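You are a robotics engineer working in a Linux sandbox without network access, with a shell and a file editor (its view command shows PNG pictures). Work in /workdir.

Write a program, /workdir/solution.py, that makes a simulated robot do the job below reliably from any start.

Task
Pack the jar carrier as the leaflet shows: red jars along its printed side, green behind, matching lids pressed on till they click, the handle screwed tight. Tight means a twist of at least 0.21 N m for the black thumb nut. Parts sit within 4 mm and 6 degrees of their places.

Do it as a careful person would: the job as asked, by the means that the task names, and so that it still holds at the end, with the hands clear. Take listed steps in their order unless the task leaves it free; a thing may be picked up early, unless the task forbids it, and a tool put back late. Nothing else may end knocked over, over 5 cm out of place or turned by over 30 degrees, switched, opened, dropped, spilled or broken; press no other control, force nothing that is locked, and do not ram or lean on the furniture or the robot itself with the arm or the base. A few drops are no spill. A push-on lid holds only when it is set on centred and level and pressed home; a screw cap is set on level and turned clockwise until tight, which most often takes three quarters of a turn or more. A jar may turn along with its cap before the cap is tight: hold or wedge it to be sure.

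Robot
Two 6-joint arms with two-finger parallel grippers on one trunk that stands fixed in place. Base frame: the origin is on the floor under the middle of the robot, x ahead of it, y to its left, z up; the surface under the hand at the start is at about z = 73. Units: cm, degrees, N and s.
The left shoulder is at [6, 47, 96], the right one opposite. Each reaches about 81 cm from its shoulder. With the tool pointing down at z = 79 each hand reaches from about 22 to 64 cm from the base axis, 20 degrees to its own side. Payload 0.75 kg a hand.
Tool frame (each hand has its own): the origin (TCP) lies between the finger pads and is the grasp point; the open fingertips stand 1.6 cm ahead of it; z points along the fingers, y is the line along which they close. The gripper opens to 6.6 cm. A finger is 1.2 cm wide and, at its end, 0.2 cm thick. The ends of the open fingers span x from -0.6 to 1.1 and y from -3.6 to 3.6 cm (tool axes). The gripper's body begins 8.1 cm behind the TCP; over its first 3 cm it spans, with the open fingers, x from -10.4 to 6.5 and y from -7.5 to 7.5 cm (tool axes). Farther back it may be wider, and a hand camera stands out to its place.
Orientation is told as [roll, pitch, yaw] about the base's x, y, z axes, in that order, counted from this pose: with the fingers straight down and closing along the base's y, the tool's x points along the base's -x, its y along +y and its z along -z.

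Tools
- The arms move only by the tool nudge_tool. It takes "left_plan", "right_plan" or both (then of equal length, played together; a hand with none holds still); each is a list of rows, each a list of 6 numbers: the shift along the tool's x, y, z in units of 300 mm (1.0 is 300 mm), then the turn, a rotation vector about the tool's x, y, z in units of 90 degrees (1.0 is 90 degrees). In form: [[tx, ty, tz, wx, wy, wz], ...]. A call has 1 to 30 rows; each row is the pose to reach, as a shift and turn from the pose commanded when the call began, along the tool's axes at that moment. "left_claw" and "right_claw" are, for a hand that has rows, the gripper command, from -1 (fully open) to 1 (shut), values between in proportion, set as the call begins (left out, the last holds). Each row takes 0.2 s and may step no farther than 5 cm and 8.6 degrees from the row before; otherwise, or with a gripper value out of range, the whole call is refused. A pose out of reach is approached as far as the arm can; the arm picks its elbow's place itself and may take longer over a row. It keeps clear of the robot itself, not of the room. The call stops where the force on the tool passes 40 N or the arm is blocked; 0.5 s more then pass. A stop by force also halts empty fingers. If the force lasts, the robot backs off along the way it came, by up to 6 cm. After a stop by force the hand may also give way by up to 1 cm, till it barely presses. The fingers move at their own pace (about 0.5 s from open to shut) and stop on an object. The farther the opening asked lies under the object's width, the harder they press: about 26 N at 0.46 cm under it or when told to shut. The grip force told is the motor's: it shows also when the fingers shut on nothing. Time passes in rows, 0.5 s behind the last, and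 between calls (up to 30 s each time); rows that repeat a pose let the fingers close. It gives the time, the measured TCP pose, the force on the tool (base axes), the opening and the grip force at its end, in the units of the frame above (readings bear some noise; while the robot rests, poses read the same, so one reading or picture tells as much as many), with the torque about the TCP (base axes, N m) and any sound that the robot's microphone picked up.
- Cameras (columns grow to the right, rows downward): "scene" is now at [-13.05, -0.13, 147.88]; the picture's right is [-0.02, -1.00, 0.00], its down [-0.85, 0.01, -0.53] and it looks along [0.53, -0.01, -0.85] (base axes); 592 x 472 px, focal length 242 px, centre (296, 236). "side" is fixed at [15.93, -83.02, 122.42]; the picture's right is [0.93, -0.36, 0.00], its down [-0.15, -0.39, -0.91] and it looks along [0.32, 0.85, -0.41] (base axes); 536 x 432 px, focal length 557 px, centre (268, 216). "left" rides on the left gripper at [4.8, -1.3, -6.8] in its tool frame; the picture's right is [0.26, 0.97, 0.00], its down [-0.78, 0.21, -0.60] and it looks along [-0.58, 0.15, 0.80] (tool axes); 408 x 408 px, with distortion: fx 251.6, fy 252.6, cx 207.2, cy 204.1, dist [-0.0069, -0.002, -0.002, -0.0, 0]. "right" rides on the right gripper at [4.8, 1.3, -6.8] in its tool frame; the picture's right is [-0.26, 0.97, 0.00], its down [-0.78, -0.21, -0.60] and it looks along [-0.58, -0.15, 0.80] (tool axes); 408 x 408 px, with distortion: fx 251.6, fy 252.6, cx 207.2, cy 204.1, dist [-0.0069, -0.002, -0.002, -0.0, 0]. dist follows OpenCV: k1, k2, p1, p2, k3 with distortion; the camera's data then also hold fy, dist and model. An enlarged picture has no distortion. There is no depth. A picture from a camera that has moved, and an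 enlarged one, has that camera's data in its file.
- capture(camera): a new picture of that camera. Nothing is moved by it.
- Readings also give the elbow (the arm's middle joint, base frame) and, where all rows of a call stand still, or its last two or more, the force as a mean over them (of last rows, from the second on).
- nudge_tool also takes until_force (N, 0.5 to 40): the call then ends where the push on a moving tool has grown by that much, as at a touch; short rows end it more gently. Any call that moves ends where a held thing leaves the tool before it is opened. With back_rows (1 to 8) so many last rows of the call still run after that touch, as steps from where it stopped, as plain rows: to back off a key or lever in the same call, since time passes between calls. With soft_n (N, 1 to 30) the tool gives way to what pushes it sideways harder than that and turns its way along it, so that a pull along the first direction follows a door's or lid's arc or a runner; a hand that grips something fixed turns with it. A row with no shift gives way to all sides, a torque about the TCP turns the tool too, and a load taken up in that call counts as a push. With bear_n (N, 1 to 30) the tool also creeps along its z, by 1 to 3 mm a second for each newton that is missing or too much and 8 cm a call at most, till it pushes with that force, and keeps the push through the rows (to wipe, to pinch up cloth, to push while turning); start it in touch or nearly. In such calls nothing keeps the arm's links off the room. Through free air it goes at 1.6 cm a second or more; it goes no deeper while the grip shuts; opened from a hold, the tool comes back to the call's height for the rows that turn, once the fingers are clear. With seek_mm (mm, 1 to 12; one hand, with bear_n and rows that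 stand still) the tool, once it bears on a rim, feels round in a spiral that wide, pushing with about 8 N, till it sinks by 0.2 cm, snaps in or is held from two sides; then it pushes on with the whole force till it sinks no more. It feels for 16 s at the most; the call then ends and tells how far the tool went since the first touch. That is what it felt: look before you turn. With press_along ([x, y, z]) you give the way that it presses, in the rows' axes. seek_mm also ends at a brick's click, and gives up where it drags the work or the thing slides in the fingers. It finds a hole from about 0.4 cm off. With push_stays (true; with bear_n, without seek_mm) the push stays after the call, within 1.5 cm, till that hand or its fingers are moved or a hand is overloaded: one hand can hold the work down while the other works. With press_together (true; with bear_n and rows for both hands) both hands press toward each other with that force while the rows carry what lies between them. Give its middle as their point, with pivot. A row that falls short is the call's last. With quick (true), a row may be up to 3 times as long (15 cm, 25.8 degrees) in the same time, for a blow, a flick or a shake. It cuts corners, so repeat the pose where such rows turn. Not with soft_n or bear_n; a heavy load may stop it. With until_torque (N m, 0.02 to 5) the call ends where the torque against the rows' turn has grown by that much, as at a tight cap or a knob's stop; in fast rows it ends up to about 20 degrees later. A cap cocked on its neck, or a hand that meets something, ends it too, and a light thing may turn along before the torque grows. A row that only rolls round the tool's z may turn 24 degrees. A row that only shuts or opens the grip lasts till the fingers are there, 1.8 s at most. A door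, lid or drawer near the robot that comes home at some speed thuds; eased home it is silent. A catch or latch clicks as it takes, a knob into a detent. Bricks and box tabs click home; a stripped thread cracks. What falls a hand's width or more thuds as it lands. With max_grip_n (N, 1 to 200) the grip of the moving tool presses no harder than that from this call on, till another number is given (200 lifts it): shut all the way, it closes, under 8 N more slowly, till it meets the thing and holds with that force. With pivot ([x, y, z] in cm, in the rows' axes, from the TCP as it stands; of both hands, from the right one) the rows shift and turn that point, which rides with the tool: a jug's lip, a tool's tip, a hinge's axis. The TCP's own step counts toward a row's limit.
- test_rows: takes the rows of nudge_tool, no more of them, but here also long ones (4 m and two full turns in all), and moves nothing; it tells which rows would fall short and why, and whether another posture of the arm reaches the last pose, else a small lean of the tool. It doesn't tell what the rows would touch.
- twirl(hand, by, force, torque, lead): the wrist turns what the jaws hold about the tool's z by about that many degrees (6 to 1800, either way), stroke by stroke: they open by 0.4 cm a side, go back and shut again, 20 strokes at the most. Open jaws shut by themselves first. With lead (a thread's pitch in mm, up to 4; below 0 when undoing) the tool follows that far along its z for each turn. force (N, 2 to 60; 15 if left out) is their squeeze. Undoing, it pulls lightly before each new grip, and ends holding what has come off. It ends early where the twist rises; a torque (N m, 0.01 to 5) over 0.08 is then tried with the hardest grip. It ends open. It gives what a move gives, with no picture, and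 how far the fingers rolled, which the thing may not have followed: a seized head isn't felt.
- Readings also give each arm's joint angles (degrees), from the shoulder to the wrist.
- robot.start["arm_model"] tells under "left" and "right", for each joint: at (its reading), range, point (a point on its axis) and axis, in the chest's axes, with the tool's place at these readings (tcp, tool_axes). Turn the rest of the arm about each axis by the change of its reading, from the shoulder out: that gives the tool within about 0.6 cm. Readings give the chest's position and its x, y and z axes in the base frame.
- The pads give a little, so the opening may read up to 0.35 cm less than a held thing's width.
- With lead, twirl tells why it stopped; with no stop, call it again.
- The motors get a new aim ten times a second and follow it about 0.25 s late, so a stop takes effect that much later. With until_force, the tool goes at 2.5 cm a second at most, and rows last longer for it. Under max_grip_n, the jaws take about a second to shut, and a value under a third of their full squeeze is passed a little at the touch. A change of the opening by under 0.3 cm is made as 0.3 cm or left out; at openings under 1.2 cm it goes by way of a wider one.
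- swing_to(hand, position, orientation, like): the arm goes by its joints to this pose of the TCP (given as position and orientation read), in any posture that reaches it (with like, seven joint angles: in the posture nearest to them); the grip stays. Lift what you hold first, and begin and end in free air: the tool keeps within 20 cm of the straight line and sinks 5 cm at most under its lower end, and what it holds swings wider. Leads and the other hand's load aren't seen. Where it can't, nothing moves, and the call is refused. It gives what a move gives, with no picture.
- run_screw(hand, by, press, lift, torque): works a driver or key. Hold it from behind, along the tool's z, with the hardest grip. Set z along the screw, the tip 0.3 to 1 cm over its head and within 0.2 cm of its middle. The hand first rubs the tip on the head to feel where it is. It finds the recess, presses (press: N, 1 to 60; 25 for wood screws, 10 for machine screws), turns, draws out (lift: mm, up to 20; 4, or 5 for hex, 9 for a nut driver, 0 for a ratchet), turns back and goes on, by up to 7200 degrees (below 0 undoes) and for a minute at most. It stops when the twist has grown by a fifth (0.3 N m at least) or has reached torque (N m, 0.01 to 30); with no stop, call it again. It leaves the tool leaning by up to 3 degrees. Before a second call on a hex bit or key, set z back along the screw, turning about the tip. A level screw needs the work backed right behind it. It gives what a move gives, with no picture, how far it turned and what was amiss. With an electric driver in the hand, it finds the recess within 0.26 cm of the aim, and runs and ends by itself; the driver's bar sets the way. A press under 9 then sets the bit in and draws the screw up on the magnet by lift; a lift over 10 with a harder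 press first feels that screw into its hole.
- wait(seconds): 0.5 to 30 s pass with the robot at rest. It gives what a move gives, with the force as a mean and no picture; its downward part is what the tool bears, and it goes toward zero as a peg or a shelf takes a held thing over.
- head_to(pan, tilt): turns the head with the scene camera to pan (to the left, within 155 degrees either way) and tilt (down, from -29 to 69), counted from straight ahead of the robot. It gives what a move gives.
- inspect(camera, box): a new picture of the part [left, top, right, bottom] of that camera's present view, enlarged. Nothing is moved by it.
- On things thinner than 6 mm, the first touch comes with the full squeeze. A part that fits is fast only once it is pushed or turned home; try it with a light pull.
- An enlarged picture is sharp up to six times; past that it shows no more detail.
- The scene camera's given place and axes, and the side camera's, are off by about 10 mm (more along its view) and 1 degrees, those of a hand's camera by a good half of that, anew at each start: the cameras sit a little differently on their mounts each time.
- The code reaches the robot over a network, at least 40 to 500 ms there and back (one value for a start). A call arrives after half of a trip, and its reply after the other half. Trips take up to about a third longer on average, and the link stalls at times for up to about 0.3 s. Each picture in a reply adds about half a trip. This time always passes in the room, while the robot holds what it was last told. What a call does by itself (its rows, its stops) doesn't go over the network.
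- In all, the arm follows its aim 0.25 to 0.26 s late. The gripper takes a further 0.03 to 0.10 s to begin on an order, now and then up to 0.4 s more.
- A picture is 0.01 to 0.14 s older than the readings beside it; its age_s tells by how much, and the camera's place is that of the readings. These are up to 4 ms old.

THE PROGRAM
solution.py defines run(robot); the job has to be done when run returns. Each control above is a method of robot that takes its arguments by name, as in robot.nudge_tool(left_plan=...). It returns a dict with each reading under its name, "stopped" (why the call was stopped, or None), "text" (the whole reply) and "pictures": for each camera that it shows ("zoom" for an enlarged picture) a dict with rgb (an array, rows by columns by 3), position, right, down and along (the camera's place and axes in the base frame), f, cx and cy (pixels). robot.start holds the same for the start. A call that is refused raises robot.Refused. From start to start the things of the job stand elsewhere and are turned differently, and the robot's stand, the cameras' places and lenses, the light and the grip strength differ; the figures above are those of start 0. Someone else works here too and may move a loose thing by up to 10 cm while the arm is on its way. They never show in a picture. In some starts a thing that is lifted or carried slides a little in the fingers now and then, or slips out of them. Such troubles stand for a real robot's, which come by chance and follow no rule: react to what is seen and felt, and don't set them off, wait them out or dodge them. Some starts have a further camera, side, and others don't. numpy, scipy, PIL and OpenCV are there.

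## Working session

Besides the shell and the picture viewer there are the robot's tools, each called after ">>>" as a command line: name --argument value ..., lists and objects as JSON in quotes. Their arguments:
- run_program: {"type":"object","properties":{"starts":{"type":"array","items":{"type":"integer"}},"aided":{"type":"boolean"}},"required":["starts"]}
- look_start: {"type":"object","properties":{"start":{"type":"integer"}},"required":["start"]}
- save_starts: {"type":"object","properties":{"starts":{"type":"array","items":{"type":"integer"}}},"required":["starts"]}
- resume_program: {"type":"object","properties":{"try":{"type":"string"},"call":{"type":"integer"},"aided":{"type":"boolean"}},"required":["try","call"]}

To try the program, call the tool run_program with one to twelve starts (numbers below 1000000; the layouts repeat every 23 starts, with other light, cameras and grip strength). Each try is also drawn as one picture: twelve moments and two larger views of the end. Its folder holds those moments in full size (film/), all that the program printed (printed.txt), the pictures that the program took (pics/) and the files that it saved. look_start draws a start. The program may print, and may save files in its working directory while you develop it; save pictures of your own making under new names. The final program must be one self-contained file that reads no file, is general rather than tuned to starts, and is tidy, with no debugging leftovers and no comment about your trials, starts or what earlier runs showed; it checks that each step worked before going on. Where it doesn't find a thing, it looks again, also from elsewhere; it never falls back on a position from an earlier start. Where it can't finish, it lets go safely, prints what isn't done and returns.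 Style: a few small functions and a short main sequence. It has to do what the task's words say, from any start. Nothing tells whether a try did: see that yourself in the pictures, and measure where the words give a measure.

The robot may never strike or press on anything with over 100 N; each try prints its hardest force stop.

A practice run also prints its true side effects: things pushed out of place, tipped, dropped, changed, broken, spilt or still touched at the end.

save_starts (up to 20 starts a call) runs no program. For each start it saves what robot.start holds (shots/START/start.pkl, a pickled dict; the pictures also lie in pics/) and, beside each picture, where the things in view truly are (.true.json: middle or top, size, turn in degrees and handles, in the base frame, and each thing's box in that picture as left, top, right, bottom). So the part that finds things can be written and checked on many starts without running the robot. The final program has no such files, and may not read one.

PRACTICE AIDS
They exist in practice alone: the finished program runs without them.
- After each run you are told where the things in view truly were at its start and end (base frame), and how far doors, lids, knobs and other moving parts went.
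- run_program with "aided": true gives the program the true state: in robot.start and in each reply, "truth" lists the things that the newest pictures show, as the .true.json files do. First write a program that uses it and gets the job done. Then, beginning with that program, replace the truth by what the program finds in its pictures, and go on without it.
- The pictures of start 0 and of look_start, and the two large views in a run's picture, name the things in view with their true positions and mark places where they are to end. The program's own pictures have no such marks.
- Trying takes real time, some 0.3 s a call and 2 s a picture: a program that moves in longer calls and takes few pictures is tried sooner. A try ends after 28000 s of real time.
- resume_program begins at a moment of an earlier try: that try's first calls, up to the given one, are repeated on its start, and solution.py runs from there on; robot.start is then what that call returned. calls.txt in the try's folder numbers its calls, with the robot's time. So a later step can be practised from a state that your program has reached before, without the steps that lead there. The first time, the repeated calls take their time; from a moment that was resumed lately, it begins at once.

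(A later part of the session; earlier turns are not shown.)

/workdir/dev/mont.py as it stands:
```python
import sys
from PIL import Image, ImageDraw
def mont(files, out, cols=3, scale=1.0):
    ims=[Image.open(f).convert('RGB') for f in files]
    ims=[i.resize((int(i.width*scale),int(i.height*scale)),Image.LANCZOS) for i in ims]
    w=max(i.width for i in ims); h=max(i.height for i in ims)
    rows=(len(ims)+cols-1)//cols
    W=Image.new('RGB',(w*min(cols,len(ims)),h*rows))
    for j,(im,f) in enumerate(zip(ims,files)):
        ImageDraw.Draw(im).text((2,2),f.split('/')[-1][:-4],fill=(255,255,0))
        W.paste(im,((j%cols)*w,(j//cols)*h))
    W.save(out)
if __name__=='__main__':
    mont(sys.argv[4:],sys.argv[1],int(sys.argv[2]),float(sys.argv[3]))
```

```bash
cd /workdir; grep -n "STEP 0" runs/014_start2/log.txt; awk '/PICK long/{f=1} f' runs/014_start2/log.txt | cut -c1-230 | head -75
```

```text
5:   9    6.4 STEP 0  long divider
  74  152.6 PICK long divider right at [ 43.56 -28.5 ] cost 4.0 lean 0 tcp [ 0.   -1.85  3.4 ]
  75  159.2  move r [3, 7, 3] to [ 43.52 -30.33  80.8 ] lean 0 err [ 0.25 -0.06  0.22] 0.5 dq [-0.18 -0.16 -0.27 -0.11  0.07  0.17] F [0.0, 0.2, 1.7] w 1.76
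  76  159.2   look#32 scene mean 0.96 n9 long divider 0.94 d[ 0.01 -0.    0.  ] 
  77  159.2   look#33 right mean 0.82 n8 long divider 0.72 d[-0.04  0.08  0.04] LOW rack:0.31
  78  162.5  move r [1, 3] to [ 43.52 -30.32  79.21] lean 0 err [-0.02  0.13  0.03] 0.4 dq [ 0.24  0.17 -0.39 -0.16  0.54  0.42] F [0.6, -1.0, 2.0] w 1.76
  79  162.5   look#34 right mean 0.84 n5 long divider 0.82 d[ 0.   -0.01  0.  ] LOW rack:0.46
  80  164.9  move r [1, 4] to [ 43.53 -30.33  77.  ] lean 0 err [-0.08 -0.13 -0.11] 0.4 dq [-0.04  0.15 -0.   -0.22  0.23 -0.06] F [0.9, -0.1, 1.0] w 1.76
  81  166.4  grip r (0,) w 0.4 f 32.8 F [0.6, 0.7, 4.0]
  81  166.4 BRING carrier [0.  0.  0.8]
  82  171.9  move r [7, 11, 2] to [41.58 -3.05 90.6 ] lean 0 err [0.08 0.13 0.75] 0.6 dq [ 0.07 -0.11 -1.21 -0.14  0.81 -0.15] F [2.5, 3.7, 1.1] w 0.4
  83  171.9   look#35 scene mean 0.97 n8 long divider 0.93 d[ 0.12 -0.05  0.17] tilt 0.8; carrier 0.93 d[-0.01 -0.01  0.01] 
  84  171.9   look#36 right mean 0.90 n2 long divider 0.84 d[-0.01  0.44 -0.19] tilt 0.3; carrier 0.95 d[ 0.05 -0.05  0.  ] 
  84  171.9 TIP_IN [0.  0.  0.8]
  85  176.0  move r [4, 4] to [41.53 -3.59 89.13] lean 4 err [-0.05 -0.15 -0.14] 0.4 dq [-0.19 -0.17  0.58  0.39 -0.22 -0.32] F [0.2, 0.9, 0.9] w 0.4
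  86  176.0   look#37 right mean 0.83 n2 long divider 0.79 d[-0.    0.01 -0.02] tilt 4.2; carrier 0.88 d[ 0.   -0.01 -0.  ] 
  87  180.7  move r [4, 2, 7] to [41.54 -3.74 87.46] lean 1 err [-0.12  0.14 -0.01] 0.5 dq [ 0.21 -0.41  0.81 -0.07 -0.9   0.13] F [-2.6, -3.7, 1.5] w 0.4
  87  180.7 TIP_IN [0.  0.  0.8]
  88  184.7  move r [4, 11] to [41.55 -3.6  81.85] lean 4 err [0.17 0.02 0.51] 1.0 dq [-0.24 -0.87  0.71  0.37 -0.78 -0.46] F [-1.3, -0.8, 7.1] w 0.4
  89  184.7   look#38 right mean 0.83 n2 long divider 0.84 d[-0.15 -2.16  1.02] tilt 31.2; carrier -1.00 d[-0.03 -0.02 -0.01] 
  91  198.1  move r [35, 4] to [41.61 -2.63 80.08] lean 40 err [1.16 0.25 3.12] 3.2 dq [-0.67 -2.9  -0.41  0.18  0.26  0.49] F [-8.4, -12.6, 36.4] w 0.4
  92  198.1   look#39 right mean 0.72 n1 long divider 0.72 d[-0.15 -0.55  1.13] tilt 8.8; carrier -1.00 d[1.32 0.81 1.98] 
  93  205.4  move r [7, 4] to [41.73 -1.96 79.12] lean 32 err [1.15 0.36 3.32] 3.1 dq [-0.84 -3.15 -0.65  0.85  0.76 -1.05] F [-0.2, -3.5, 6.0] w 0.4
  94  205.4   look#40 right mean 0.00 n0 long divider -1.00 d[ 0.01  0.58 -2.19] tilt 6.1; carrier -1.00 d[ 0.25  0.51 -1.65] 
  95  211.5  move r [10, 6] to [41.54 -3.02 80.93] lean 47 err [0.25 0.83 2.91] 2.7 dq [ 0.35 -2.6  -0.59  0.18  0.34  0.42] F [-3.9, -3.2, 7.3] w 0.4
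  96  211.5   look#41 right mean 0.57 n1 long divider -1.00 d[0. 0. 0.] tilt 5.5; carrier -1.00 d[-0.    0.64 -0.53] 
  97  219.9  move r [16, 2, 7] to [41.54 -3.18 79.2 ] lean 43 err [0.98 1.08 4.8 ] 4.7 dq [ 0.22 -4.15 -0.79  1.78 -0.3  -0.89] F [-1.7, -2.1, 21.2] w 0.4
  98  221.1  press r 4 err [1.02 1.04 4.73] 4.5 dq [ 0.21 -4.09 -0.97  0.75 -0.32 -0.07] F [2.3, 3.1, 28.3] T [-2.4, 0.32, 0.16] w 0.4
  99  222.4  press r 8 err [1.02 1.06 4.73] 4.7 dq [ 0.23 -4.07 -0.92  1.14 -0.37 -0.55] F [0.5, 2.2, 30.1] T [-2.53, 0.27, 0.02] w 0.4
  99  222.4 PRINT Trying again: the long divider caught on a rim
  99  222.4 BRING carrier [0.  0.  0.8]
  99  222.4 PRINT Looking again: the long divider can't be put down as it is held
  99  222.4 CLEAR_HANDS
  99  222.4 PUT_BACK
  99  222.4 BRING rack [3.49 0.06 0.6 ]
 100  227.8  move r [4, 12, 2] to [ 43.57 -30.34  89.5 ] lean 43 err [-0.33  0.16  0.7 ] 2.6 dq [-0.66 -0.72  0.98  2.71  1.34 -1.44] F [0.4, -0.5, 2.0] w 0.4
 101  227.8   look#42 scene mean 0.92 n11 long divider 0.96 d[ 0.25  1.69 -0.15] tilt 8.3; rack 0.41 d[-0.15 -0.02 -0.  ] LOW rack:0.41
 102  227.8   look#43 right mean 0.55 n4 long divider -1.00 d[-0.01  0.08 -0.14] tilt 9.2; rack -1.00 d[-0.21  0.75 -0.13] LOW red jar:0.40 nut:0.50
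 103  233.0    TEXT nudge_tool heard: thud
 103  233.0  grip r (1.4,) w 1.4 f 0.0 F [-0.4, -0.7, 0.9]
 104  234.6  move r [4] to [ 43.06 -30.91  93.45] lean 46 err [-0.04  0.46  0.59] 2.4 dq [-0.08 -0.13  0.22  2.57  0.88 -0.97] F [0.5, 0.0, -2.3] w 1.4
 105  236.5  move r [5] to [ 30. -38. 100.] lean 40 err [ 0.12 -0.24  0.48] 2.8 dq [-2.86  0.18  0.17  3.29  1.9  -3.34] F [2.6, 0.0, -0.1] w 1.4
 105  236.5 FIND_THINGS
 108  236.5   look#44 scene mean 0.90 n19 red jar 0.94 d[0. 0. 0.]; green jar 0.90 d[0.   0.01 0.01]; red jar 0.92 d[0.01 0.01 0.  ] 
 108  236.5   look#45 scene mean 0.94 n19 red jar 0.94 d[-0. -0.  0.]; green jar 0.91 d[-0. -0.  0.]; red jar 0.92 d[-0. -0.  0.] 
 108  236.5 SURVEY lacking ['long divider']
 108  236.5   look#46 scene mean 0.94 n20 long divider 0.87 d[-0.15  1.98 -0.  ] 
 108  236.5 PICK long divider right at [ 43.41 -26.51] cost 4.9 lean 21 tcp [-0.    0.78  3.52]
 109  245.8  move r [7] to [ 43.43 -25.72  80.79] lean 21 err [-0.    1.29  0.68] 1.9 dq [ 1.21 -0.5  -0.38  1.72 -0.27 -0.93] F [-2.9, -1.7, 1.2] w 1.91
 110  245.8   look#47 scene mean 0.94 n9 long divider 0.91 d[-0.01 -0.01  0.  ] 
 111  245.8   look#48 right mean 0.84 n9 long divider 0.84 d[-0.03 -0.08  0.11] 
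 112  249.6  move r [3, 4] to [ 43.4  -25.73  79.22] lean 21 err [0.02 0.7  0.48] 1.5 dq [ 0.43 -0.54  0.21  2.07 -0.42 -1.08] F [-0.3, -0.1, 0.6] w 1.91
 113  249.6   look#49 right mean 0.81 n10 long divider 0.93 d[ 0.02 -0.03  0.02] 
 114  251.9  move r [2, 2] to [ 43.41 -25.74  79.22] lean 21 err [-0.09  0.52  0.25] 0.9 dq [ 0.36 -0.18 -0.03  1.26  0.11 -0.45] F [-2.4, -0.6, 1.0] w 1.91
 115  251.9   look#50 right mean 0.79 n9 long divider 0.87 d[0.01 0.01 0.01] LOW green jar:0.46
 116  254.2  move r [2, 2] to [ 43.42 -25.74  79.22] lean 21 err [0.05 0.33 0.12] 0.9 dq [ 0.22 -0.14  0.15  1.04 -0.53 -0.19] F [1.0, 0.3, 0.7] w 1.91
 117  254.2   look#51 right mean 0.80 n10 long divider 0.86 d[-0.01 -0.07  0.  ] 
 118  256.6  move r [2, 2] to [ 43.41 -25.81  79.21] lean 21 err [-0.06  0.15  0.02] 0.6 dq [ 0.02  0.01  0.08  0.79  0.03 -0.29] F [-0.6, 0.3, 1.4] w 1.91
 119  256.6   look#52 right mean 0.81 n9 long divider 0.83 d[-0.01 -0.04  0.01] 
 120  259.1  move r [1, 4] to [ 43.41 -25.84  77.13] lean 21 err [-0.05  0.18 -0.01] 0.6 dq [ 0.05  0.14 -0.11  0.66  0.21 -0.17] F [-0.2, 0.2, 0.5] w 1.91
 121  260.5  grip r (0,) w 0.4 f 32.8 F [-0.9, -0.5, 2.1]
 121  260.5 BRING carrier [0.  0.  0.8]
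 122  266.1  move r [7, 12, 2] to [43.48  2.52 90.79] lean 21 err [ 0.93 -0.    0.92] 2.5 dq [ 0.03  0.24 -2.2  -2.34  0.44  1.63] F [0.1, 0.2, 1.3] w 0.4
 123  266.1   look#53 scene mean 0.93 n9 long divider 0.96 d[ 0.06 -0.04  0.11] tilt 2.5; carrier 0.90 d[-0.02 -0.    0.01] 
 124  266.1   look#54 right mean 0.80 n4 long divider 0.82 d[-0.01  0.03  0.03] tilt 2.3; carrier 0.72 d[0.05 0.05 0.01] 
 124  266.1 TIP_IN [ 0.  -0.   0.8]
 125  270.7  move r [5, 5] to [43.44  2.44 89.4 ] lean 25 err [ 0.77 -0.19  0.62] 2.0 dq [-0.09 -0.22 -0.86 -2.03 -0.05  1.43] F [0.4, -0.4, 0.8] w 0.4
 126  270.7   look#55 right mean 0.81 n4 long divider 0.84 d[-0.02 -0.04 -0.06] tilt 3.7; carrier 0.82 d[ 0.   -0.02  0.03] 
 127  273.4  move r [2, 2] to [43.44  2.46 89.47] lean 25 err [ 0.45 -0.19  0.2 ] 1.7 dq [ 0.06 -0.33  0.13 -1.72 -0.63  1.22] F [1.0, 0.9, 1.9] w 0.4
 128  273.4   look#56 right mean 0.83 n4 long divider 0.85 d[ 0.    0.03 -0.04] tilt 3.8; carrier 0.85 d[-0.  0. -0.] 
 129  276.2  move r [2, 2] to [43.43  2.45 89.51] lean 25 err [ 0.36 -0.15 -0.14] 1.1 dq [ 0.01  0.21 -0.27 -1.29 -0.18  0.83] F [1.0, 0.6, 0.3] w 0.4
 130  276.2   look#57 right mean 0.82 n4 long divider 0.81 d[ 0.    0.04 -0.01] tilt 3.7; carrier 0.84 d[ 0.01  0.01 -0.  ] 
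 131  278.9  move r [2, 2] to [43.42  2.44 89.52] lean 25 err [ 0.35 -0.21 -0.09] 1.0 dq [-0.07  0.34 -0.67 -1.21  0.45  0.62] F [-2.2, -3.1, 0.1] w 0.4
 132  278.9   look#58 right mean 0.80 n4 long divider 0.77 d[ 0.    0.   -0.03] tilt 3.0; carrier 0.84 d[-0.02 -0.   -0.  ] 
 133  283.6  move r [4, 2, 7] to [43.39  2.31 87.65] lean 21 err [ 0.28 -0.31  0.05] 0.8 dq [-0.16 -0.39  0.58 -0.76 -0.42  0.31] F [-3.5, -5.2, -0.4] w 0.4
 133  283.6 TIP_IN [ 0.  -0.   0.8]
```

```bash
cd /workdir; R=runs/014_start2; python3 dev/mont.py /tmp/m.png 3 0.6 $R/o035_scene.jpg $R/o036_right.jpg $R/o037_right.jpg $R/o038_right.jpg $R/o039_right.jpg $R/o042_scene.jpg
```

```text
(no output)
```

View /tmp/m.png

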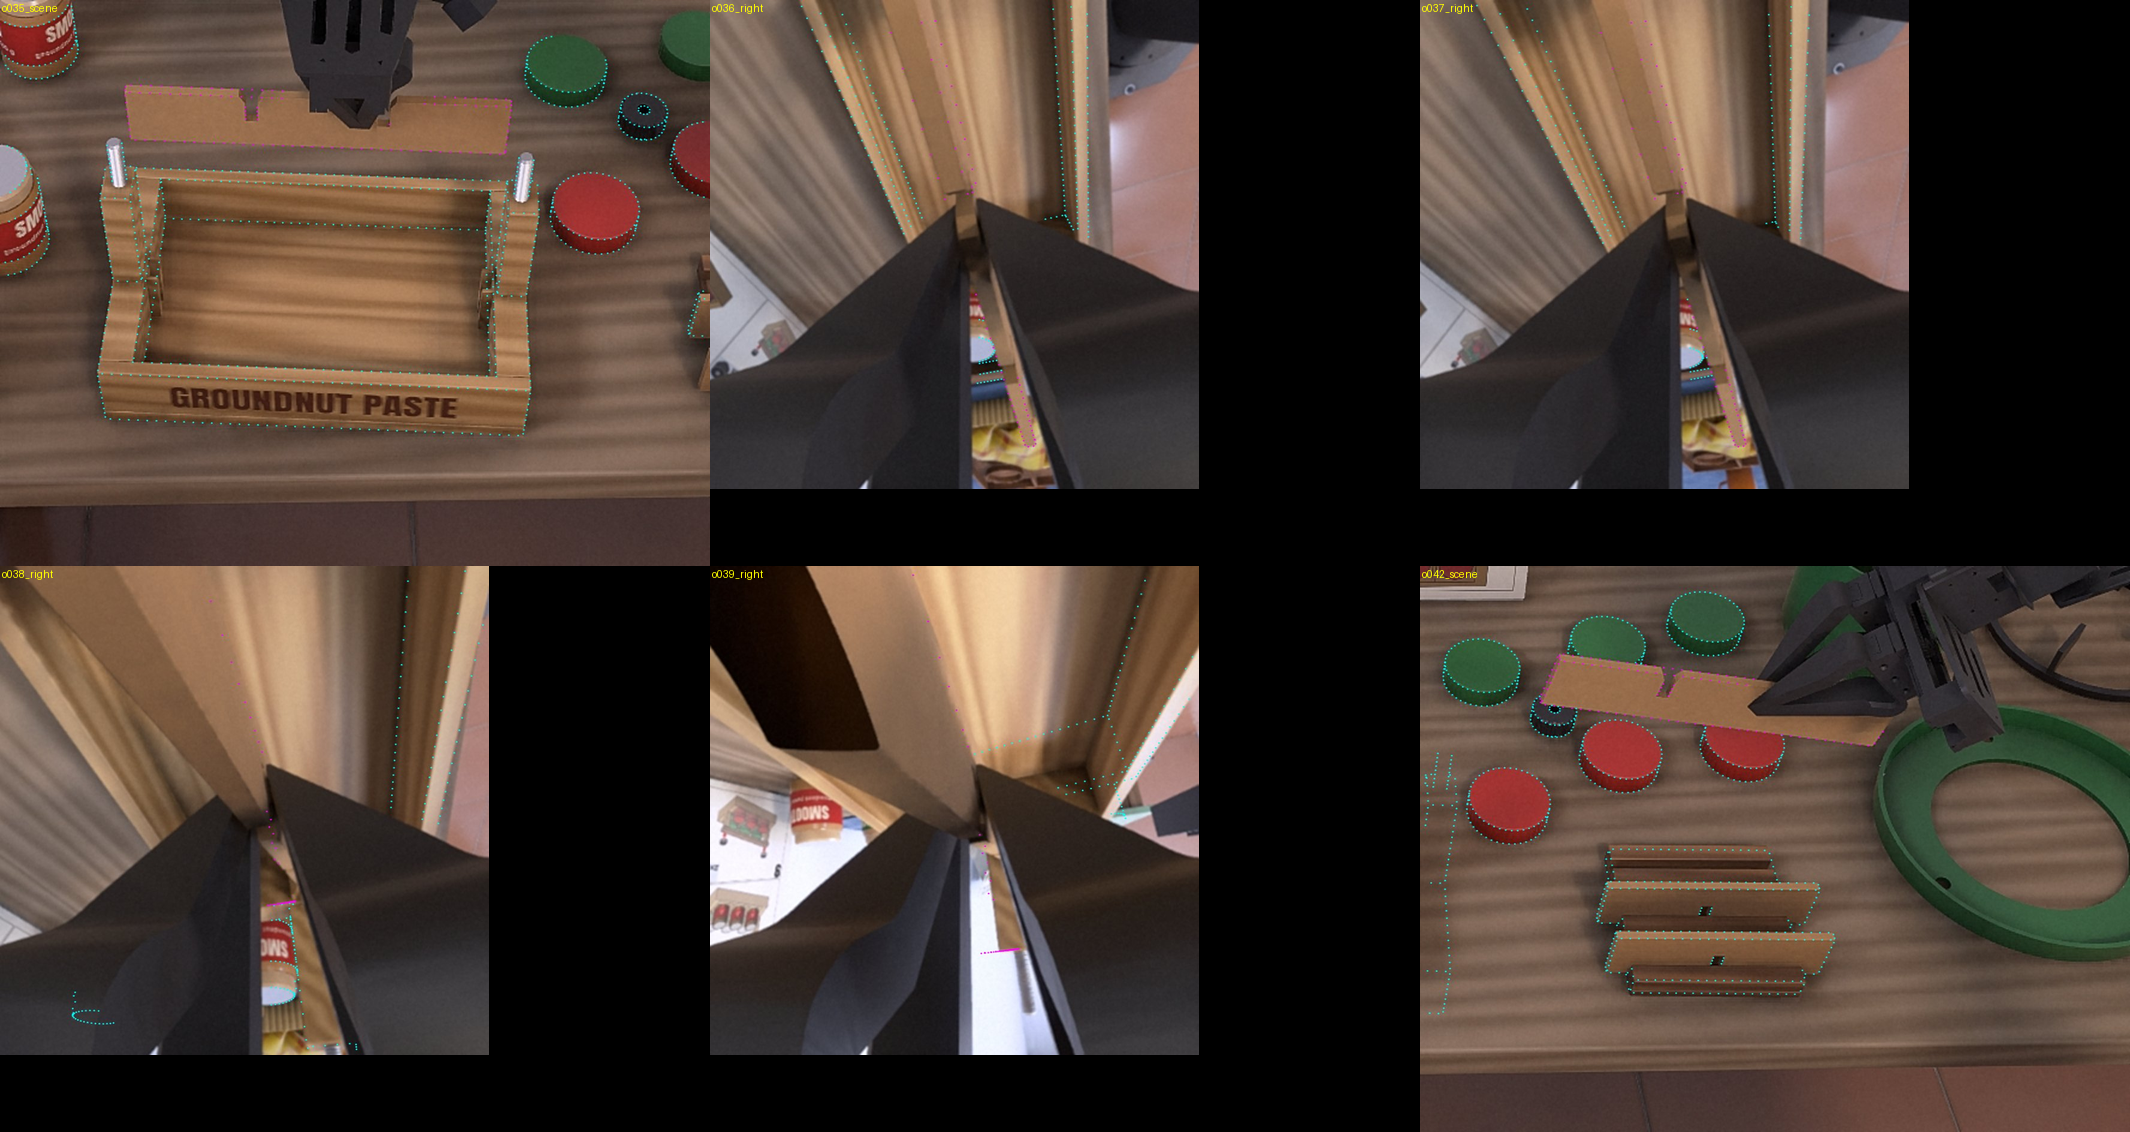

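```bash
cd /workdir; R=runs/014_start2; python3 - <<'E'
import cv2,numpy as np
R='runs/014_start2/'
a=cv2.imread(R+'o036_right.jpg'); b=cv2.imread(R+'o034_right.jpg')
f=lambda im:cv2.resize(im[150:816,180:620],None,fx=1.6,fy=1.6,interpolation=cv2.INTER_CUBIC)
cv2.imwrite('/tmp/m.png',np.hstack([f(b),f(a)]))
E
grep -h "long divider [0-9-]" runs/014_start*/log.txt | grep -E "tilt" | cut -c1-170 | head -40
```

```text
  87  170.0   look#36 scene mean 0.93 n9 long divider 0.97 d[ 0.06 -0.06 -0.01] tilt 0.7; carrier 0.89 d[-0.01 -0.    0.  ] 
  88  170.0   look#37 right mean 0.90 n2 long divider -1.00 d[-0.   -0.01  0.03] tilt 0.9; carrier 0.95 d[ 0.07 -0.02  0.01] 
  90  173.8   look#38 right mean 0.92 n1 long divider -1.00 d[-0.01 -0.01 -0.01] tilt 3.8; carrier 0.92 d[-0.02  0.04  0.03] 
  92  176.2   look#39 right mean 0.88 n2 long divider -1.00 d[-0.01 -0.06 -0.01] tilt 3.0; carrier 0.93 d[ 0.01 -0.01  0.  ] 
  95  185.0   look#40 right mean 0.52 n3 long divider -1.00 d[ 0.    0.03 -0.05] tilt 4.0; carrier 0.66 d[-0.03 -0.   -0.01] LOW nut:0.15
  97  189.5   look#41 right mean 0.53 n3 long divider -1.00 d[0.   0.02 0.01] tilt 3.3; carrier 0.68 d[ 0.01  0.02 -0.  ] LOW nut:0.05
  91  199.4   look#37 scene mean 0.92 n10 long divider 0.97 d[-0.07 -0.01  0.01] tilt 0.2; carrier 0.88 d[-0.04  0.01  0.01] 
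  92  199.4   look#38 right mean 0.84 n2 long divider -1.00 d[ 0.    0.04 -0.01] tilt 0.2; carrier 0.86 d[ 0.04  0.03 -0.01] 
  94  203.4   look#39 right mean 0.84 n2 long divider -1.00 d[-0.    0.   -0.01] tilt 3.8; carrier 0.85 d[0.   0.04 0.02] 
  97  212.8   look#40 right mean 0.37 n2 long divider -1.00 d[-0.    0.02 -0.01] tilt 4.3; carrier 0.73 d[ 0.01 -0.   -0.01] LOW green jar:0.00
  49   99.8   look#20 scene mean 0.95 n10 long divider 0.98 d[-0.04 -0.09  0.1 ] tilt 0.8; carrier 0.91 d[-0.   -0.01  0.01] 
  50   99.8   look#21 right mean 0.92 n3 long divider 0.87 d[-0.01  0.01 -0.03] tilt 0.7; carrier 0.98 d[ 0.03  0.01 -0.04] 
  52  103.9   look#22 right mean 0.89 n3 long divider 0.84 d[-0.    0.   -0.01] tilt 3.5; carrier 0.94 d[ 0.02  0.01 -0.  ] 
  55  112.5   look#23 right mean 0.57 n5 long divider 0.87 d[-0.    0.01  0.01] tilt 3.9; carrier -1.00 d[ 0.04  0.04 -0.02] LOW green jar:0.12 red jar:0.30
  83  171.9   look#35 scene mean 0.97 n8 long divider 0.93 d[ 0.12 -0.05  0.17] tilt 0.8; carrier 0.93 d[-0.01 -0.01  0.01] 
  84  171.9   look#36 right mean 0.90 n2 long divider 0.84 d[-0.01  0.44 -0.19] tilt 0.3; carrier 0.95 d[ 0.05 -0.05  0.  ] 
  86  176.0   look#37 right mean 0.83 n2 long divider 0.79 d[-0.    0.01 -0.02] tilt 4.2; carrier 0.88 d[ 0.   -0.01 -0.  ] 
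  89  184.7   look#38 right mean 0.83 n2 long divider 0.84 d[-0.15 -2.16  1.02] tilt 31.2; carrier -1.00 d[-0.03 -0.02 -0.01] 
  92  198.1   look#39 right mean 0.72 n1 long divider 0.72 d[-0.15 -0.55  1.13] tilt 8.8; carrier -1.00 d[1.32 0.81 1.98] 
  94  205.4   look#40 right mean 0.00 n0 long divider -1.00 d[ 0.01  0.58 -2.19] tilt 6.1; carrier -1.00 d[ 0.25  0.51 -1.65] 
  96  211.5   look#41 right mean 0.57 n1 long divider -1.00 d[0. 0. 0.] tilt 5.5; carrier -1.00 d[-0.    0.64 -0.53] 
 101  227.8   look#42 scene mean 0.92 n11 long divider 0.96 d[ 0.25  1.69 -0.15] tilt 8.3; rack 0.41 d[-0.15 -0.02 -0.  ] LOW rack:0.41
 102  227.8   look#43 right mean 0.55 n4 long divider -1.00 d[-0.01  0.08 -0.14] tilt 9.2; rack -1.00 d[-0.21  0.75 -0.13] LOW red jar:0.40 nut:0.50
 123  266.1   look#53 scene mean 0.93 n9 long divider 0.96 d[ 0.06 -0.04  0.11] tilt 2.5; carrier 0.90 d[-0.02 -0.    0.01] 
 124  266.1   look#54 right mean 0.80 n4 long divider 0.82 d[-0.01  0.03  0.03] tilt 2.3; carrier 0.72 d[0.05 0.05 0.01] 
 126  270.7   look#55 right mean 0.81 n4 long divider 0.84 d[-0.02 -0.04 -0.06] tilt 3.7; carrier 0.82 d[ 0.   -0.02  0.03] 
 128  273.4   look#56 right mean 0.83 n4 long divider 0.85 d[ 0.    0.03 -0.04] tilt 3.8; carrier 0.85 d[-0.  0. -0.] 
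 130  276.2   look#57 right mean 0.82 n4 long divider 0.81 d[ 0.    0.04 -0.01] tilt 3.7; carrier 0.84 d[ 0.01  0.01 -0.  ] 
 132  278.9   look#58 right mean 0.80 n4 long divider 0.77 d[ 0.    0.   -0.03] tilt 3.0; carrier 0.84 d[-0.02 -0.   -0.  ] 
 135  287.9   look#59 right mean 0.78 n3 long divider 0.73 d[-0.   -0.   -0.01] tilt 3.6; carrier 0.84 d[-0.   -0.21  0.03] 
 137  290.5   look#60 right mean 0.84 n3 long divider 0.84 d[ 0. -0.  0.] tilt 3.7; carrier 0.85 d[-0.02 -0.05 -0.  ] 
 139  293.1   look#61 right mean 0.85 n3 long divider 0.88 d[ 0.01  0.01 -0.  ] tilt 3.9; carrier 0.80 d[ 0.03  0.   -0.01] 
  62  138.7   look#26 scene mean 0.95 n8 long divider 0.96 d[-0.04  0.04 -0.09] tilt 0.4; carrier 0.89 d[-0.    0.   -0.01] 
  63  138.7   look#27 right mean 0.91 n1 long divider -1.00 d[-0.   -0.01  0.03] tilt 0.4; carrier 0.91 d[-0.04 -0.01  0.09] 
  65  142.7   look#28 right mean 0.90 n1 long divider -1.00 d[ 0.    0.01 -0.03] tilt 3.7; carrier 0.90 d[-0.    0.04  0.  ] 
  67  145.6   look#29 right mean 0.73 n2 long divider -1.00 d[-0.   -0.   -0.03] tilt 3.2; carrier 0.92 d[0.01 0.   0.01] 
  69  148.6   look#30 right mean 0.92 n1 long divider -1.00 d[ 0.01  0.05 -0.01] tilt 4.1; carrier 0.92 d[-0.01 -0.03  0.01] 
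  72  158.1   look#31 right mean 0.31 n4 long divider -1.00 d[ 0.   -0.   -0.04] tilt 3.6; carrier 0.70 d[-0.    0.05  0.01] LOW green jar:0.14 green jar:0.39 nut:0.00
  47  101.6   look#19 scene mean 0.94 n9 long divider 0.97 d[ 0.06 -0.05  0.02] tilt 0.3; carrier 0.90 d[-0.02 -0.   -0.02] 
  48  101.6   look#20 right mean 0.84 n4 long divider -1.00 d[-0.01  0.03  0.09] tilt 0.5; carrier 0.83 d[0.12 0.09 0.01] 
```

View /tmp/m.png

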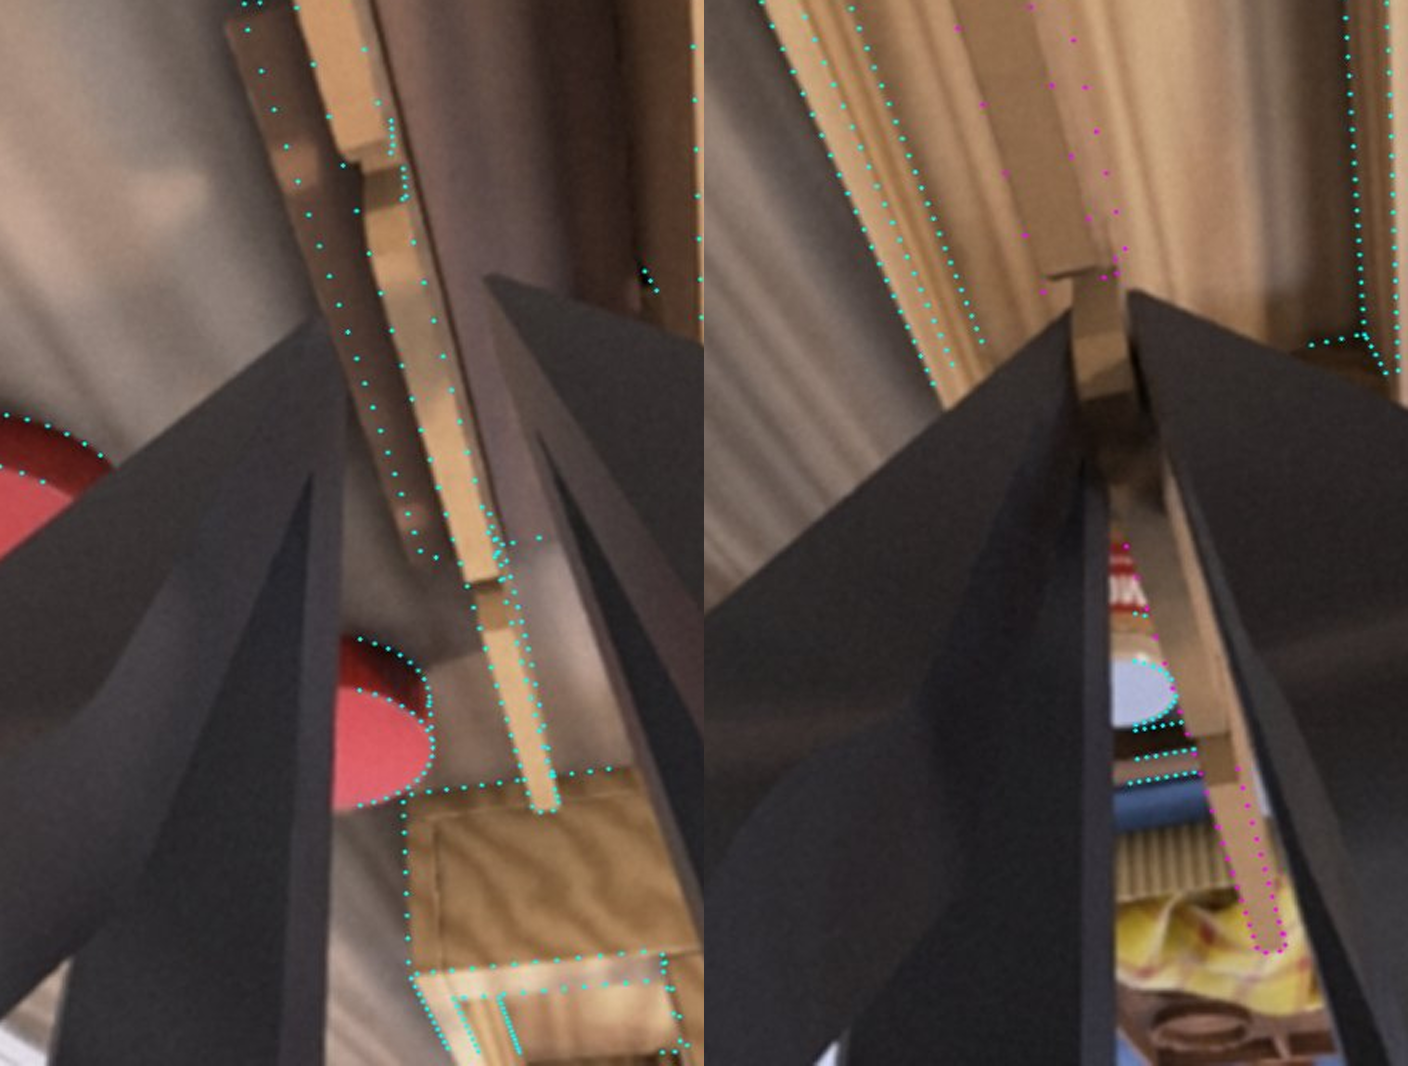

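```bash
cd /workdir; awk '/STEP 1 /{f=1} f' runs/014_start2/log.txt | cut -c1-200 | head -48; grep -B12 "STEP 1 " runs/014_start2/log.txt | cut -c1-200 | tail -8
```

```text
 147  305.9 STEP 1  short divider
 147  305.9 PICK short divider right at [ 36.39 -28.36] cost 6.3 lean 21 tcp [-0.   -3.22  3.52]
 148  314.2  move r [4, 9, 3] to [ 36.33 -31.58  80.83] lean 21 err [-0.67  0.31 -0.34] 2.3 dq [-0.38  0.59  0.85  3.61  0.61 -3.04] F [1.1, 0.3, 2.1] w 1.91
 149  314.2   look#64 scene mean 0.89 n9 short divider 0.97 d[-0.09 -0.01 -0.  ] 
 150  314.2   look#65 right mean 0.76 n11 short divider 0.94 d[-0.04 -0.02  0.  ] LOW rack:0.35
 151  319.3  move r [3, 2] to [ 36.29 -31.59  79.22] lean 21 err [-0.39  0.71  0.01] 1.6 dq [ 0.48  0.18  0.29  2.77  0.51 -2.34] F [0.3, 0.6, 1.8] w 1.91
 152  319.3   look#66 right mean 0.76 n11 short divider 0.95 d[ 0.   -0.03 -0.01] LOW rack:0.40
 153  321.6  move r [2, 2] to [ 36.3  -31.6   79.22] lean 21 err [0.04 0.52 0.19] 1.6 dq [-0.01  0.06 -0.04  2.76  0.45 -2.12] F [-1.8, -1.1, 0.6] w 1.91
 154  321.6   look#67 right mean 0.76 n11 short divider 0.94 d[-0.01 -0.02  0.01] LOW rack:0.37
 155  323.9  move r [2, 2] to [ 36.3  -31.6   79.22] lean 21 err [-0.09  0.51  0.17] 1.4 dq [ 0.16 -0.09  0.21  2.57  0.23 -1.78] F [0.4, -0.1, 2.2] w 1.91
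 156  323.9   look#68 right mean 0.74 n11 short divider 0.94 d[-0.01  0.02  0.01] LOW rack:0.23
 157  326.1  move r [2, 2] to [ 36.3  -31.58  79.22] lean 21 err [0.03 0.43 0.14] 1.2 dq [ 0.16 -0.1   0.21  2.34 -0.17 -1.68] F [-1.5, 0.1, 1.3] w 1.91
 158  326.1   look#69 right mean 0.79 n11 short divider 0.93 d[0.01 0.01 0.  ] LOW rack:0.45
 159  328.8  move r [2, 4] to [ 36.31 -31.57  77.14] lean 21 err [-0.16  0.36  0.01] 1.3 dq [ 0.07  0.17  0.11  1.94  0.44 -0.93] F [0.2, -0.1, 0.9] w 1.91
 160  330.2  grip r (0,) w 0.4 f 32.8 F [-1.1, 0.3, 4.0]
 160  330.2 BRING carrier [0.  3.3 0.8]
 162  338.1  move r [7, 17, 5] to [40.81  4.96 83.54] lean 22 err [1.09 0.25 1.35] 3.3 dq [-0.07  0.57 -2.93 -2.38  0.59  1.  ] F [-2.9, -6.4, -0.4] w 0.4
 163  338.1   look#70 scene mean 0.92 n6 short divider -1.00 d[-0.13  0.18 -0.03] tilt 2.5; carrier 0.97 d[-0.    0.02  0.  ] 
 164  338.1   look#71 right mean 0.90 n10 short divider 0.92 d[ 0.04 -0.03  0.  ] tilt 2.3; carrier 0.79 d[ 0.13  0.03 -0.02] 
 164  338.1 TIP_IN [0.  3.3 0.8]
 165  342.3  move r [4, 6] to [40.66  4.97 81.89] lean 28 err [1.04 0.31 1.46] 2.9 dq [-0.24 -0.39 -1.22 -2.   -0.3   0.8 ] F [0.2, 1.8, 1.7] w 0.4
 166  342.3   look#72 right mean 0.89 n8 short divider 0.89 d[ 0.01 -0.   -0.02] tilt 8.6; carrier 0.86 d[-0.03 -0.01 -0.02] 
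 167  345.6  move r [4, 3] to [40.63  4.97 81.92] lean 28 err [0.62 0.1  0.9 ] 1.9 dq [-0.06 -0.41 -0.35 -1.64 -0.2   0.2 ] F [0.2, 0.0, 1.0] w 0.4
 168  345.6   look#73 right mean 0.90 n8 short divider 0.86 d[ 0.03 -0.01 -0.01] tilt 7.6; carrier 0.88 d[ 0.03 -0.    0.01] 
 169  348.3  move r [2, 2] to [40.62  4.97 81.94] lean 28 err [ 0.42 -0.03  0.23] 1.6 dq [ 0.04 -0.12  0.31 -1.66 -0.57  0.56] F [-1.6, -1.6, 0.3] w 0.4
 170  348.3   look#74 right mean 0.89 n8 short divider 0.85 d[ 0.   -0.01 -0.01] tilt 7.2; carrier 0.85 d[ 0.01 -0.02  0.01] 
 171  351.0  move r [2, 2] to [40.61  4.95 81.94] lean 28 err [ 0.2  -0.1  -0.23] 1.0 dq [ 0.04  0.01  0.72 -1.13 -0.76  0.39] F [1.0, 1.9, 0.7] w 0.4
 172  351.0   look#75 right mean 0.92 n8 short divider 0.94 d[-0.02  0.01  0.  ] tilt 6.6; carrier 0.85 d[-0.01 -0.   -0.01] 
 173  356.4  move r [4, 2, 10] to [40.61  4.94 80.38] lean 22 err [0.42 0.17 0.54] 1.2 dq [-0.    0.21 -1.17 -0.91  0.32  0.46] F [-3.0, -6.6, 1.5] w 0.4
 174  357.7  press r 4 err [0.32 0.04 0.15] 1.0 dq [ 0.    0.07 -0.19 -0.93 -0.29  0.39] F [3.9, 7.0, 0.9] T [-0.04, -0.22, 0.02] w 0.4
 174  357.7 SEAT carrier [0.  3.3 0.8]
 175  360.2  move r [8] to [40.81  4.92 77.38] lean 22 err [0.45 0.57 1.88] 2.1 dq [ 0.24 -0.77 -1.64 -1.21  0.89  0.4 ] F [-3.6, -3.9, 11.1] w 0.4
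 176  361.4  press r 3 err [0.46 0.59 1.83] 2.1 dq [ 0.22 -0.79 -1.5  -1.18  0.66  0.13] F [-2.6, -3.1, 13.5] T [-0.11, -0.2, -0.16] w 0.4
 177  362.7  press r 6 err [0.49 0.6  1.78] 2.1 dq [ 0.19 -0.79 -1.41 -1.16  0.46  0.13] F [-1.3, -0.2, 15.1] T [-0.09, -0.21, -0.13] w 0.4
 178  363.9  press r 10 err [0.51 0.6  1.73] 2.1 dq [ 0.18 -0.56 -1.76 -1.17  0.68  0.08] F [-3.3, -1.1, 18.8] T [-0.07, -0.19, -0.11] w 0.4
 178  363.9 PRINT Trying again: the short divider did not go home
 178  363.9 BRING carrier [0.  3.3 0.8]
 179  365.8  move r [2, 1] to [40.81  4.92 83.58] lean 22 err [ 0.29 -0.02 -0.42] 0.7 dq [-0.08  1.35 -1.77 -0.51  0.74  0.05] F [1.5, 2.9, -2.2] w 0.4
 180  365.8   look#76 scene mean 0.92 n6 short divider -1.00 d[0.07 0.01 0.06] tilt 0.8; carrier 0.98 d[0.56 0.79 0.04] 
 181  365.8   look#77 right mean 0.89 n9 short divider 0.93 d[ 0.27 -0.03  0.5 ] tilt 11.1; carrier 0.80 d[ 0.03 -0.02 -0.04] 
 181  365.8 PRINT Looking again: the short divider can't be put down as it is held
 181  365.8 CLEAR_HANDS
 181  365.8 PUT_BACK
 181  365.8 BRING rack [-3.31  0.05  0.6 ]
 183  375.3  move r [5, 18, 5] to [ 36.33 -30.88  83.39] lean 11 err [-0.53  0.17 -0.1 ] 2.3 dq [-0.56 -0.47  1.4   3.37 -0.75 -2.22] F [1.2, -0.1, 2.2] w 0.4
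 184  375.3   look#78 scene mean 0.96 n7 short divider 0.95 d[ 0.06 -0.03  0.07] tilt 1.8; rack 0.84 d[-0.17 -0.02 -0.  ] 
 185  375.3   look#79 right mean 0.88 n8 short divider 0.90 d[-0.    0.01  0.04] tilt 2.2; rack 0.66 d[0.04 0.03 0.1 ] 
 185  375.3 SEAT rack [-3.31  0.05  0.6 ]
 144  304.0  grip r (1.4,) w 1.4 f 0.1 F [-0.8, -0.9, 0.8]
 145  305.9  move r [5] to [43.36  2.19 80.39] lean 21 err [ 0.12  0.   -0.33] 0.5 dq [ 0.05  0.55 -0.49 -0.51 -0.    0.69] F [0.8, 0.5, -1.9] w 1.4
 146  305.9   look#62 scene mean 0.92 n7 long divider 0.91 d[0.04 0.02 0.06] 
 147  305.9   look#63 right mean 0.79 n1 long divider 0.79 d[ 0.03 -0.03 -0.02] 
 147  305.9    TRUE carrier [43.5, 1.1, 80.5] -5.0 believed [43.38  1.44] -4.7
 147  305.9    TRUE long divider [ 0.01 -0.1   2.6 ] yaw 0.0 tilt 0 [73.8, 77.4]
 147  305.9    FAULTS [0.34]
 147  305.9 STEP 1  short divider
```

```bash
cd /workdir; for k in 1 2 3 4; do n=$(grep -n PRINT runs/014_start7/log.txt | sed -n ${k}p | cut -d: -f1); echo "--- $k"; sed -n "$((n-11)),$((n))p" runs/014_start7/log.txt | cut -c1-190; done; grep FAULTS runs/014_start*/log.txt | awk 'NF>17' | cut -c1-150
```

```text
--- 1
 152  323.8   look#64 left mean 0.85 n5 green jar 0.67 d[-0.49  0.61  0.03] tilt 1.7 
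 153  327.6  move l [5, 2] to [45.05 -8.23 79.71] lean 34 err [-0.27 -0.1   0.35] 0.4 dq [-0.13 -0.53  0.36 -0.63  0.19  0.43] F [-4.5, 5.4, 2.8] w 4.86
 154  327.6   look#65 left mean 0.80 n5 green jar 0.56 d[-0.01  0.01 -0.01] tilt 0.2 
 155  330.4  move l [2, 2] to [45.05 -8.23 79.71] lean 34 err [-0.19 -0.15  0.28] 0.5 dq [-0.08 -0.27 -0.   -0.72  0.25  0.48] F [-5.9, 7.8, 3.8] w 4.86
 156  330.4   look#66 left mean 0.75 n5 green jar 0.53 d[-0.03  0.02  0.  ] tilt 0.4 
 157  333.7  move l [2, 2] to [45.07 -8.24 79.71] lean 34 err [-0.12 -0.24  0.29] 0.4 dq [-0.11 -0.01 -0.52 -0.52  0.41  0.27] F [-6.2, 7.4, 2.5] w 4.86
 157  333.7 RELEASE carrier
 158  336.1  grip l (5.86,) w 5.86 f 0.0 F [-3.3, 1.8, 1.3]
 159  338.2  move l [6] to [44.9  -8.41 84.01] lean 34 err [-0.19  0.13 -0.42] 0.5 dq [ 0.   -0.02  0.75 -0.42 -0.37  0.15] F [0.4, -1.4, -3.0] w 5.86
 160  338.2   look#67 scene mean 0.82 n9 green jar -1.00 d[ 0.14 -0.15 -0.03] 
 161  338.2   look#68 left mean 0.90 n7 green jar 0.57 d[ 0.68 -0.27  0.02] 
 161  338.2 PRINT Looking again: the green jar is off its place
--- 2
 204  410.9  move l [2, 2] to [47.92 25.27 81.81] lean 15 err [-0.   -0.11 -0.05] 0.4 dq [-0.06  0.04  0.11 -0.25 -0.4  -0.11] F [0.8, 0.3, 1.9] w 6.37
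 205  410.9   look#89 left mean 0.85 n5 green jar 0.96 d[ 0.01 -0.01 -0.  ] 
 206  413.7  move l [1, 5] to [47.92 25.26 79.12] lean 15 err [-0.04 -0.01 -0.1 ] 0.1 dq [-0.02  0.1   0.06 -0.07 -0.13 -0.07] F [0.8, -1.8, 0.9] w 6.37
 207  415.2  grip l (0,) w 4.86 f 33.1 F [-1.2, -0.8, 4.3]
 207  415.2 BRING carrier [3.3 0.  0.8]
 208  421.1  move l [7, 11, 4] to [44.92 -1.5  86.01] lean 15 err [-0.28 -0.22  0.42] 0.6 dq [-0.26 -0.4  -0.01 -0.22  0.22  0.26] F [2.0, -1.8, 0.4] w 4.86
 209  421.1   look#90 scene mean 0.94 n10 green jar 0.91 d[-0.12  0.31  0.73] tilt 0.7; carrier 0.89 d[-0.    0.    0.01] 
 210  421.1   look#91 left mean 0.82 n7 green jar 0.61 d[ 1.47 -2.57  1.59] tilt 35.6; carrier -1.00 d[-0.03 -0.09 -0.05] 
 212  432.1  move l [3, 25, 4] to [45.   -1.75 84.63] lean 20 err [0.31 0.2  0.28] 0.6 dq [ 0.37 -0.43  0.36 -0.14 -0.25  0.02] F [-2.3, 2.3, 0.4] w 4.86
 213  432.1   look#92 scene mean 0.94 n10 green jar 0.95 d[-0.76 -3.18  0.01] tilt 31.8; carrier 0.88 d[-0.01 -0.01  0.01] 
 214  432.1   look#93 left mean 0.60 n8 green jar 0.62 d[-0.3   0.33 -2.43] tilt 13.8; carrier 0.81 d[-0.58  0.21 -0.16] LOW green jar:0.29 short divider:0.00
 214  432.1 PRINT Looking again: the green jar can't be put down as it is held
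--- 3
 317  633.3   look#142 left mean 0.81 n7 red jar 0.63 d[ 0.74  1.07 -0.2 ] tilt 7.1; carrier -1.00 d[-0.09  0.14 -0.08] 
 319  649.5  move l [5, 44, 5] to [37.51 -1.17 85.5 ] lean 12 err [-0.03 -0.14  0.16] 0.5 dq [-0.12 -0.23  0.15  0.08 -0.37 -0.26] F [1.7, -0.8, 0.3] w 4.86
 320  649.5   look#143 scene mean 0.92 n4 red jar -1.00 d[ 0.01 -0.04  0.01] tilt 0.5; carrier 0.94 d[0.02 0.   0.  ] 
 321  649.5   look#144 left mean 0.80 n7 red jar 0.60 d[-0.02 -0.   -0.06] tilt 0.9; carrier -1.00 d[-0.11  0.07 -0.08] 
 322  653.5  move l [1, 4] to [37.55 -1.18 83.56] lean 11 err [-0.13 -0.06  0.18] 0.4 dq [-0.08 -0.31  0.24 -0.18 -0.09  0.26] F [1.1, -1.4, -0.8] w 4.86
 323  653.5   look#145 left mean 0.80 n7 red jar 0.66 d[ 0.04 -0.04  0.01] tilt 0.8; carrier -1.00 d[ 0.01 -0.01 -0.01] 
 323  653.5 SEAT carrier [-3.3  0.   0.8]
 324  658.0  move l [11] to [37.56 -1.19 79.36] lean 11 err [-0.61 -0.6   1.37] 1.0 dq [-0.83 -1.37 -0.02 -0.04  0.67 -0.11] F [-6.5, 7.6, 13.3] w 4.86
 325  659.4  press l 3 err [-0.59 -0.67  1.37] 0.8 dq [-0.85 -0.99 -0.79 -0.09  1.32  0.05] F [-9.1, 9.8, 16.9] T [0.1, 0.03, 0.13] w 4.86
 326  660.7  press l 6 err [-0.57 -0.68  1.35] 1.1 dq [-0.81 -1.21 -0.29 -0.14  0.68  0.07] F [-4.8, 2.2, 18.6] T [0.1, 0.09, 0.07] w 4.86
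 327  662.0  press l 10 err [-0.54 -0.71  1.32] 1.2 dq [-0.8  -1.2  -0.24 -0.13  0.48  0.07] F [-3.2, 2.1, 22.0] T [0.17, 0.01, 0.08] w 4.86
 327  662.0 PRINT Trying again: the red jar did not go home
--- 4
 498  988.5  press r 5 err [0.05 0.08 0.2 ] 0.2 dq [-0.05 -0.01 -0.37  0.15  0.25  0.06] F [0.0, 0.1, 11.9] T [-0.02, 0.17, -0.01] w 5.15
 499  990.5    TEXT nudge_tool heard: snap
 499  990.5  press r 16 err [0.02 0.03 0.04] 0.3 dq [ 0.06 -0.19  0.28 -0.18 -0.39  0.04] F [-0.4, 0.5, 20.0] T [-0.03, 0.09, -0.01] w 5.15
 500  992.8  press r 1.0 err [-0.   -0.01  0.02] 0.2 dq [ 0.04 -0.2   0.35 -0.13 -0.34 -0.04] F [3.5, 2.7, 8.9] T [-0.09, 0.14, 0.02] w 5.15
 500  992.8 CENTRE [-3.3  0.   6.4] red jar
 501  992.8   look#221 right mean 0.71 n10 red lid 0.89 d[-0.01 -0.    0.05] tilt 0.3 LOW red jar:0.43 short divider:0.48
 501  992.8 RELEASE red jar
 502  996.5  grip r (6.15,) w 6.14 f 0.1 F [-1.9, -2.7, 0.6]
 503  998.2  move r [4] to [38.89 -1.79 84.21] lean 1 err [-0.05 -0.21 -0.44] 0.7 dq [-0.07  0.4   0.1  -0.03  0.2  -0.1 ] F [-0.1, 0.4, -2.0] w 6.14
 504  998.2   look#222 scene mean 0.82 n9 red lid 0.98 d[-0.04 -0.    0.  ] LOW short divider:0.37
 505  998.2   look#223 right mean 0.76 n13 red lid 0.76 d[-0.03 -0.04  0.06] LOW short divider:0.32
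 505  998.2 PRINT Looking again: the red lid is off its place
runs/014_start0/log.txt: 460  733.1    FAULTS [0.2  0.28 0.18 0.1  0.68 0.18 0.24 0.35 0.35 0.41 0.82 0.29 0.44 0.7 ]
runs/014_start0/log.txt: 484  766.7    FAULTS [0.2  0.29 0.18 0.11 0.69 0.19 0.24 0.35 0.18 0.41 0.82 0.3  0.44 0.7  0.51]
runs/014_start1/log.txt: 435  828.1    FAULTS [0.18 0.22 0.13 0.28 0.38 0.56 0.36 0.47 0.18 0.48 0.54 0.63 0.57 0.74]
runs/014_start1/log.txt: 460  868.9    FAULTS [0.18 0.22 0.13 0.29 0.38 0.6  0.35 0.46 0.31 0.47 0.53 0.65 0.58 0.72 0.65]
runs/014_start10/log.txt: 364  642.1    FAULTS [0.17 0.26 0.22 0.22 0.35 0.17 0.27 0.33 0.15 0.44 0.53 0.36 0.52 0.59]
runs/014_start10/log.txt: 388  684.3    FAULTS [0.17 0.26 0.22 0.22 0.35 0.17 0.26 0.32 0.16 0.44 0.51 0.36 0.52 0.58 0.49]
runs/014_start7/log.txt: 509 1003.1    FAULTS [0.36 0.43 1.66 0.46 0.29 0.35 0.81 0.38 0.27 0.42 0.52 0.45 0.52 0.79]
runs/014_start7/log.txt: 536 1052.0    FAULTS [0.37 0.43 1.66 0.46 0.28 0.39 0.81 0.38 0.33 0.4  0.49 0.48 0.52 0.69 0.57]
runs/014_start9/log.txt: 380  647.8    FAULTS [0.35 0.29 0.28 0.35 0.51 0.37 0.29 0.47 0.29 0.5  0.64 0.4  0.56 0.64]
runs/014_start9/log.txt: 405  689.0    FAULTS [0.35 0.29 0.28 0.35 0.52 0.39 0.28 0.47 0.2  0.51 0.62 0.39 0.57 0.67 0.49]
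```

```bash
cd /workdir; R=runs/014_start7; grep "TRUE.*lid" $R/log.txt | tail -3; python3 dev/mont.py /tmp/m.png 3 0.7 $R/o089_left.jpg $R/o090_scene.jpg $R/o091_left.jpg $R/o142_left.jpg $R/o145_left.jpg $R/o064_left.jpg
```

```text
 536 1052.0    TRUE red jar lid [-3.4  6.7  7.3] yaw 122.0 tilt 0 [79.5, 81.0]
 536 1052.0    TRUE green jar lid [ 3.3 -0.1  7.3] yaw 76.0 tilt 0 [79.5, 81.0]
 536 1052.0    TRUE green jar lid [3.4 6.5 7.3] yaw 53.0 tilt 0 [79.5, 81.0]
```

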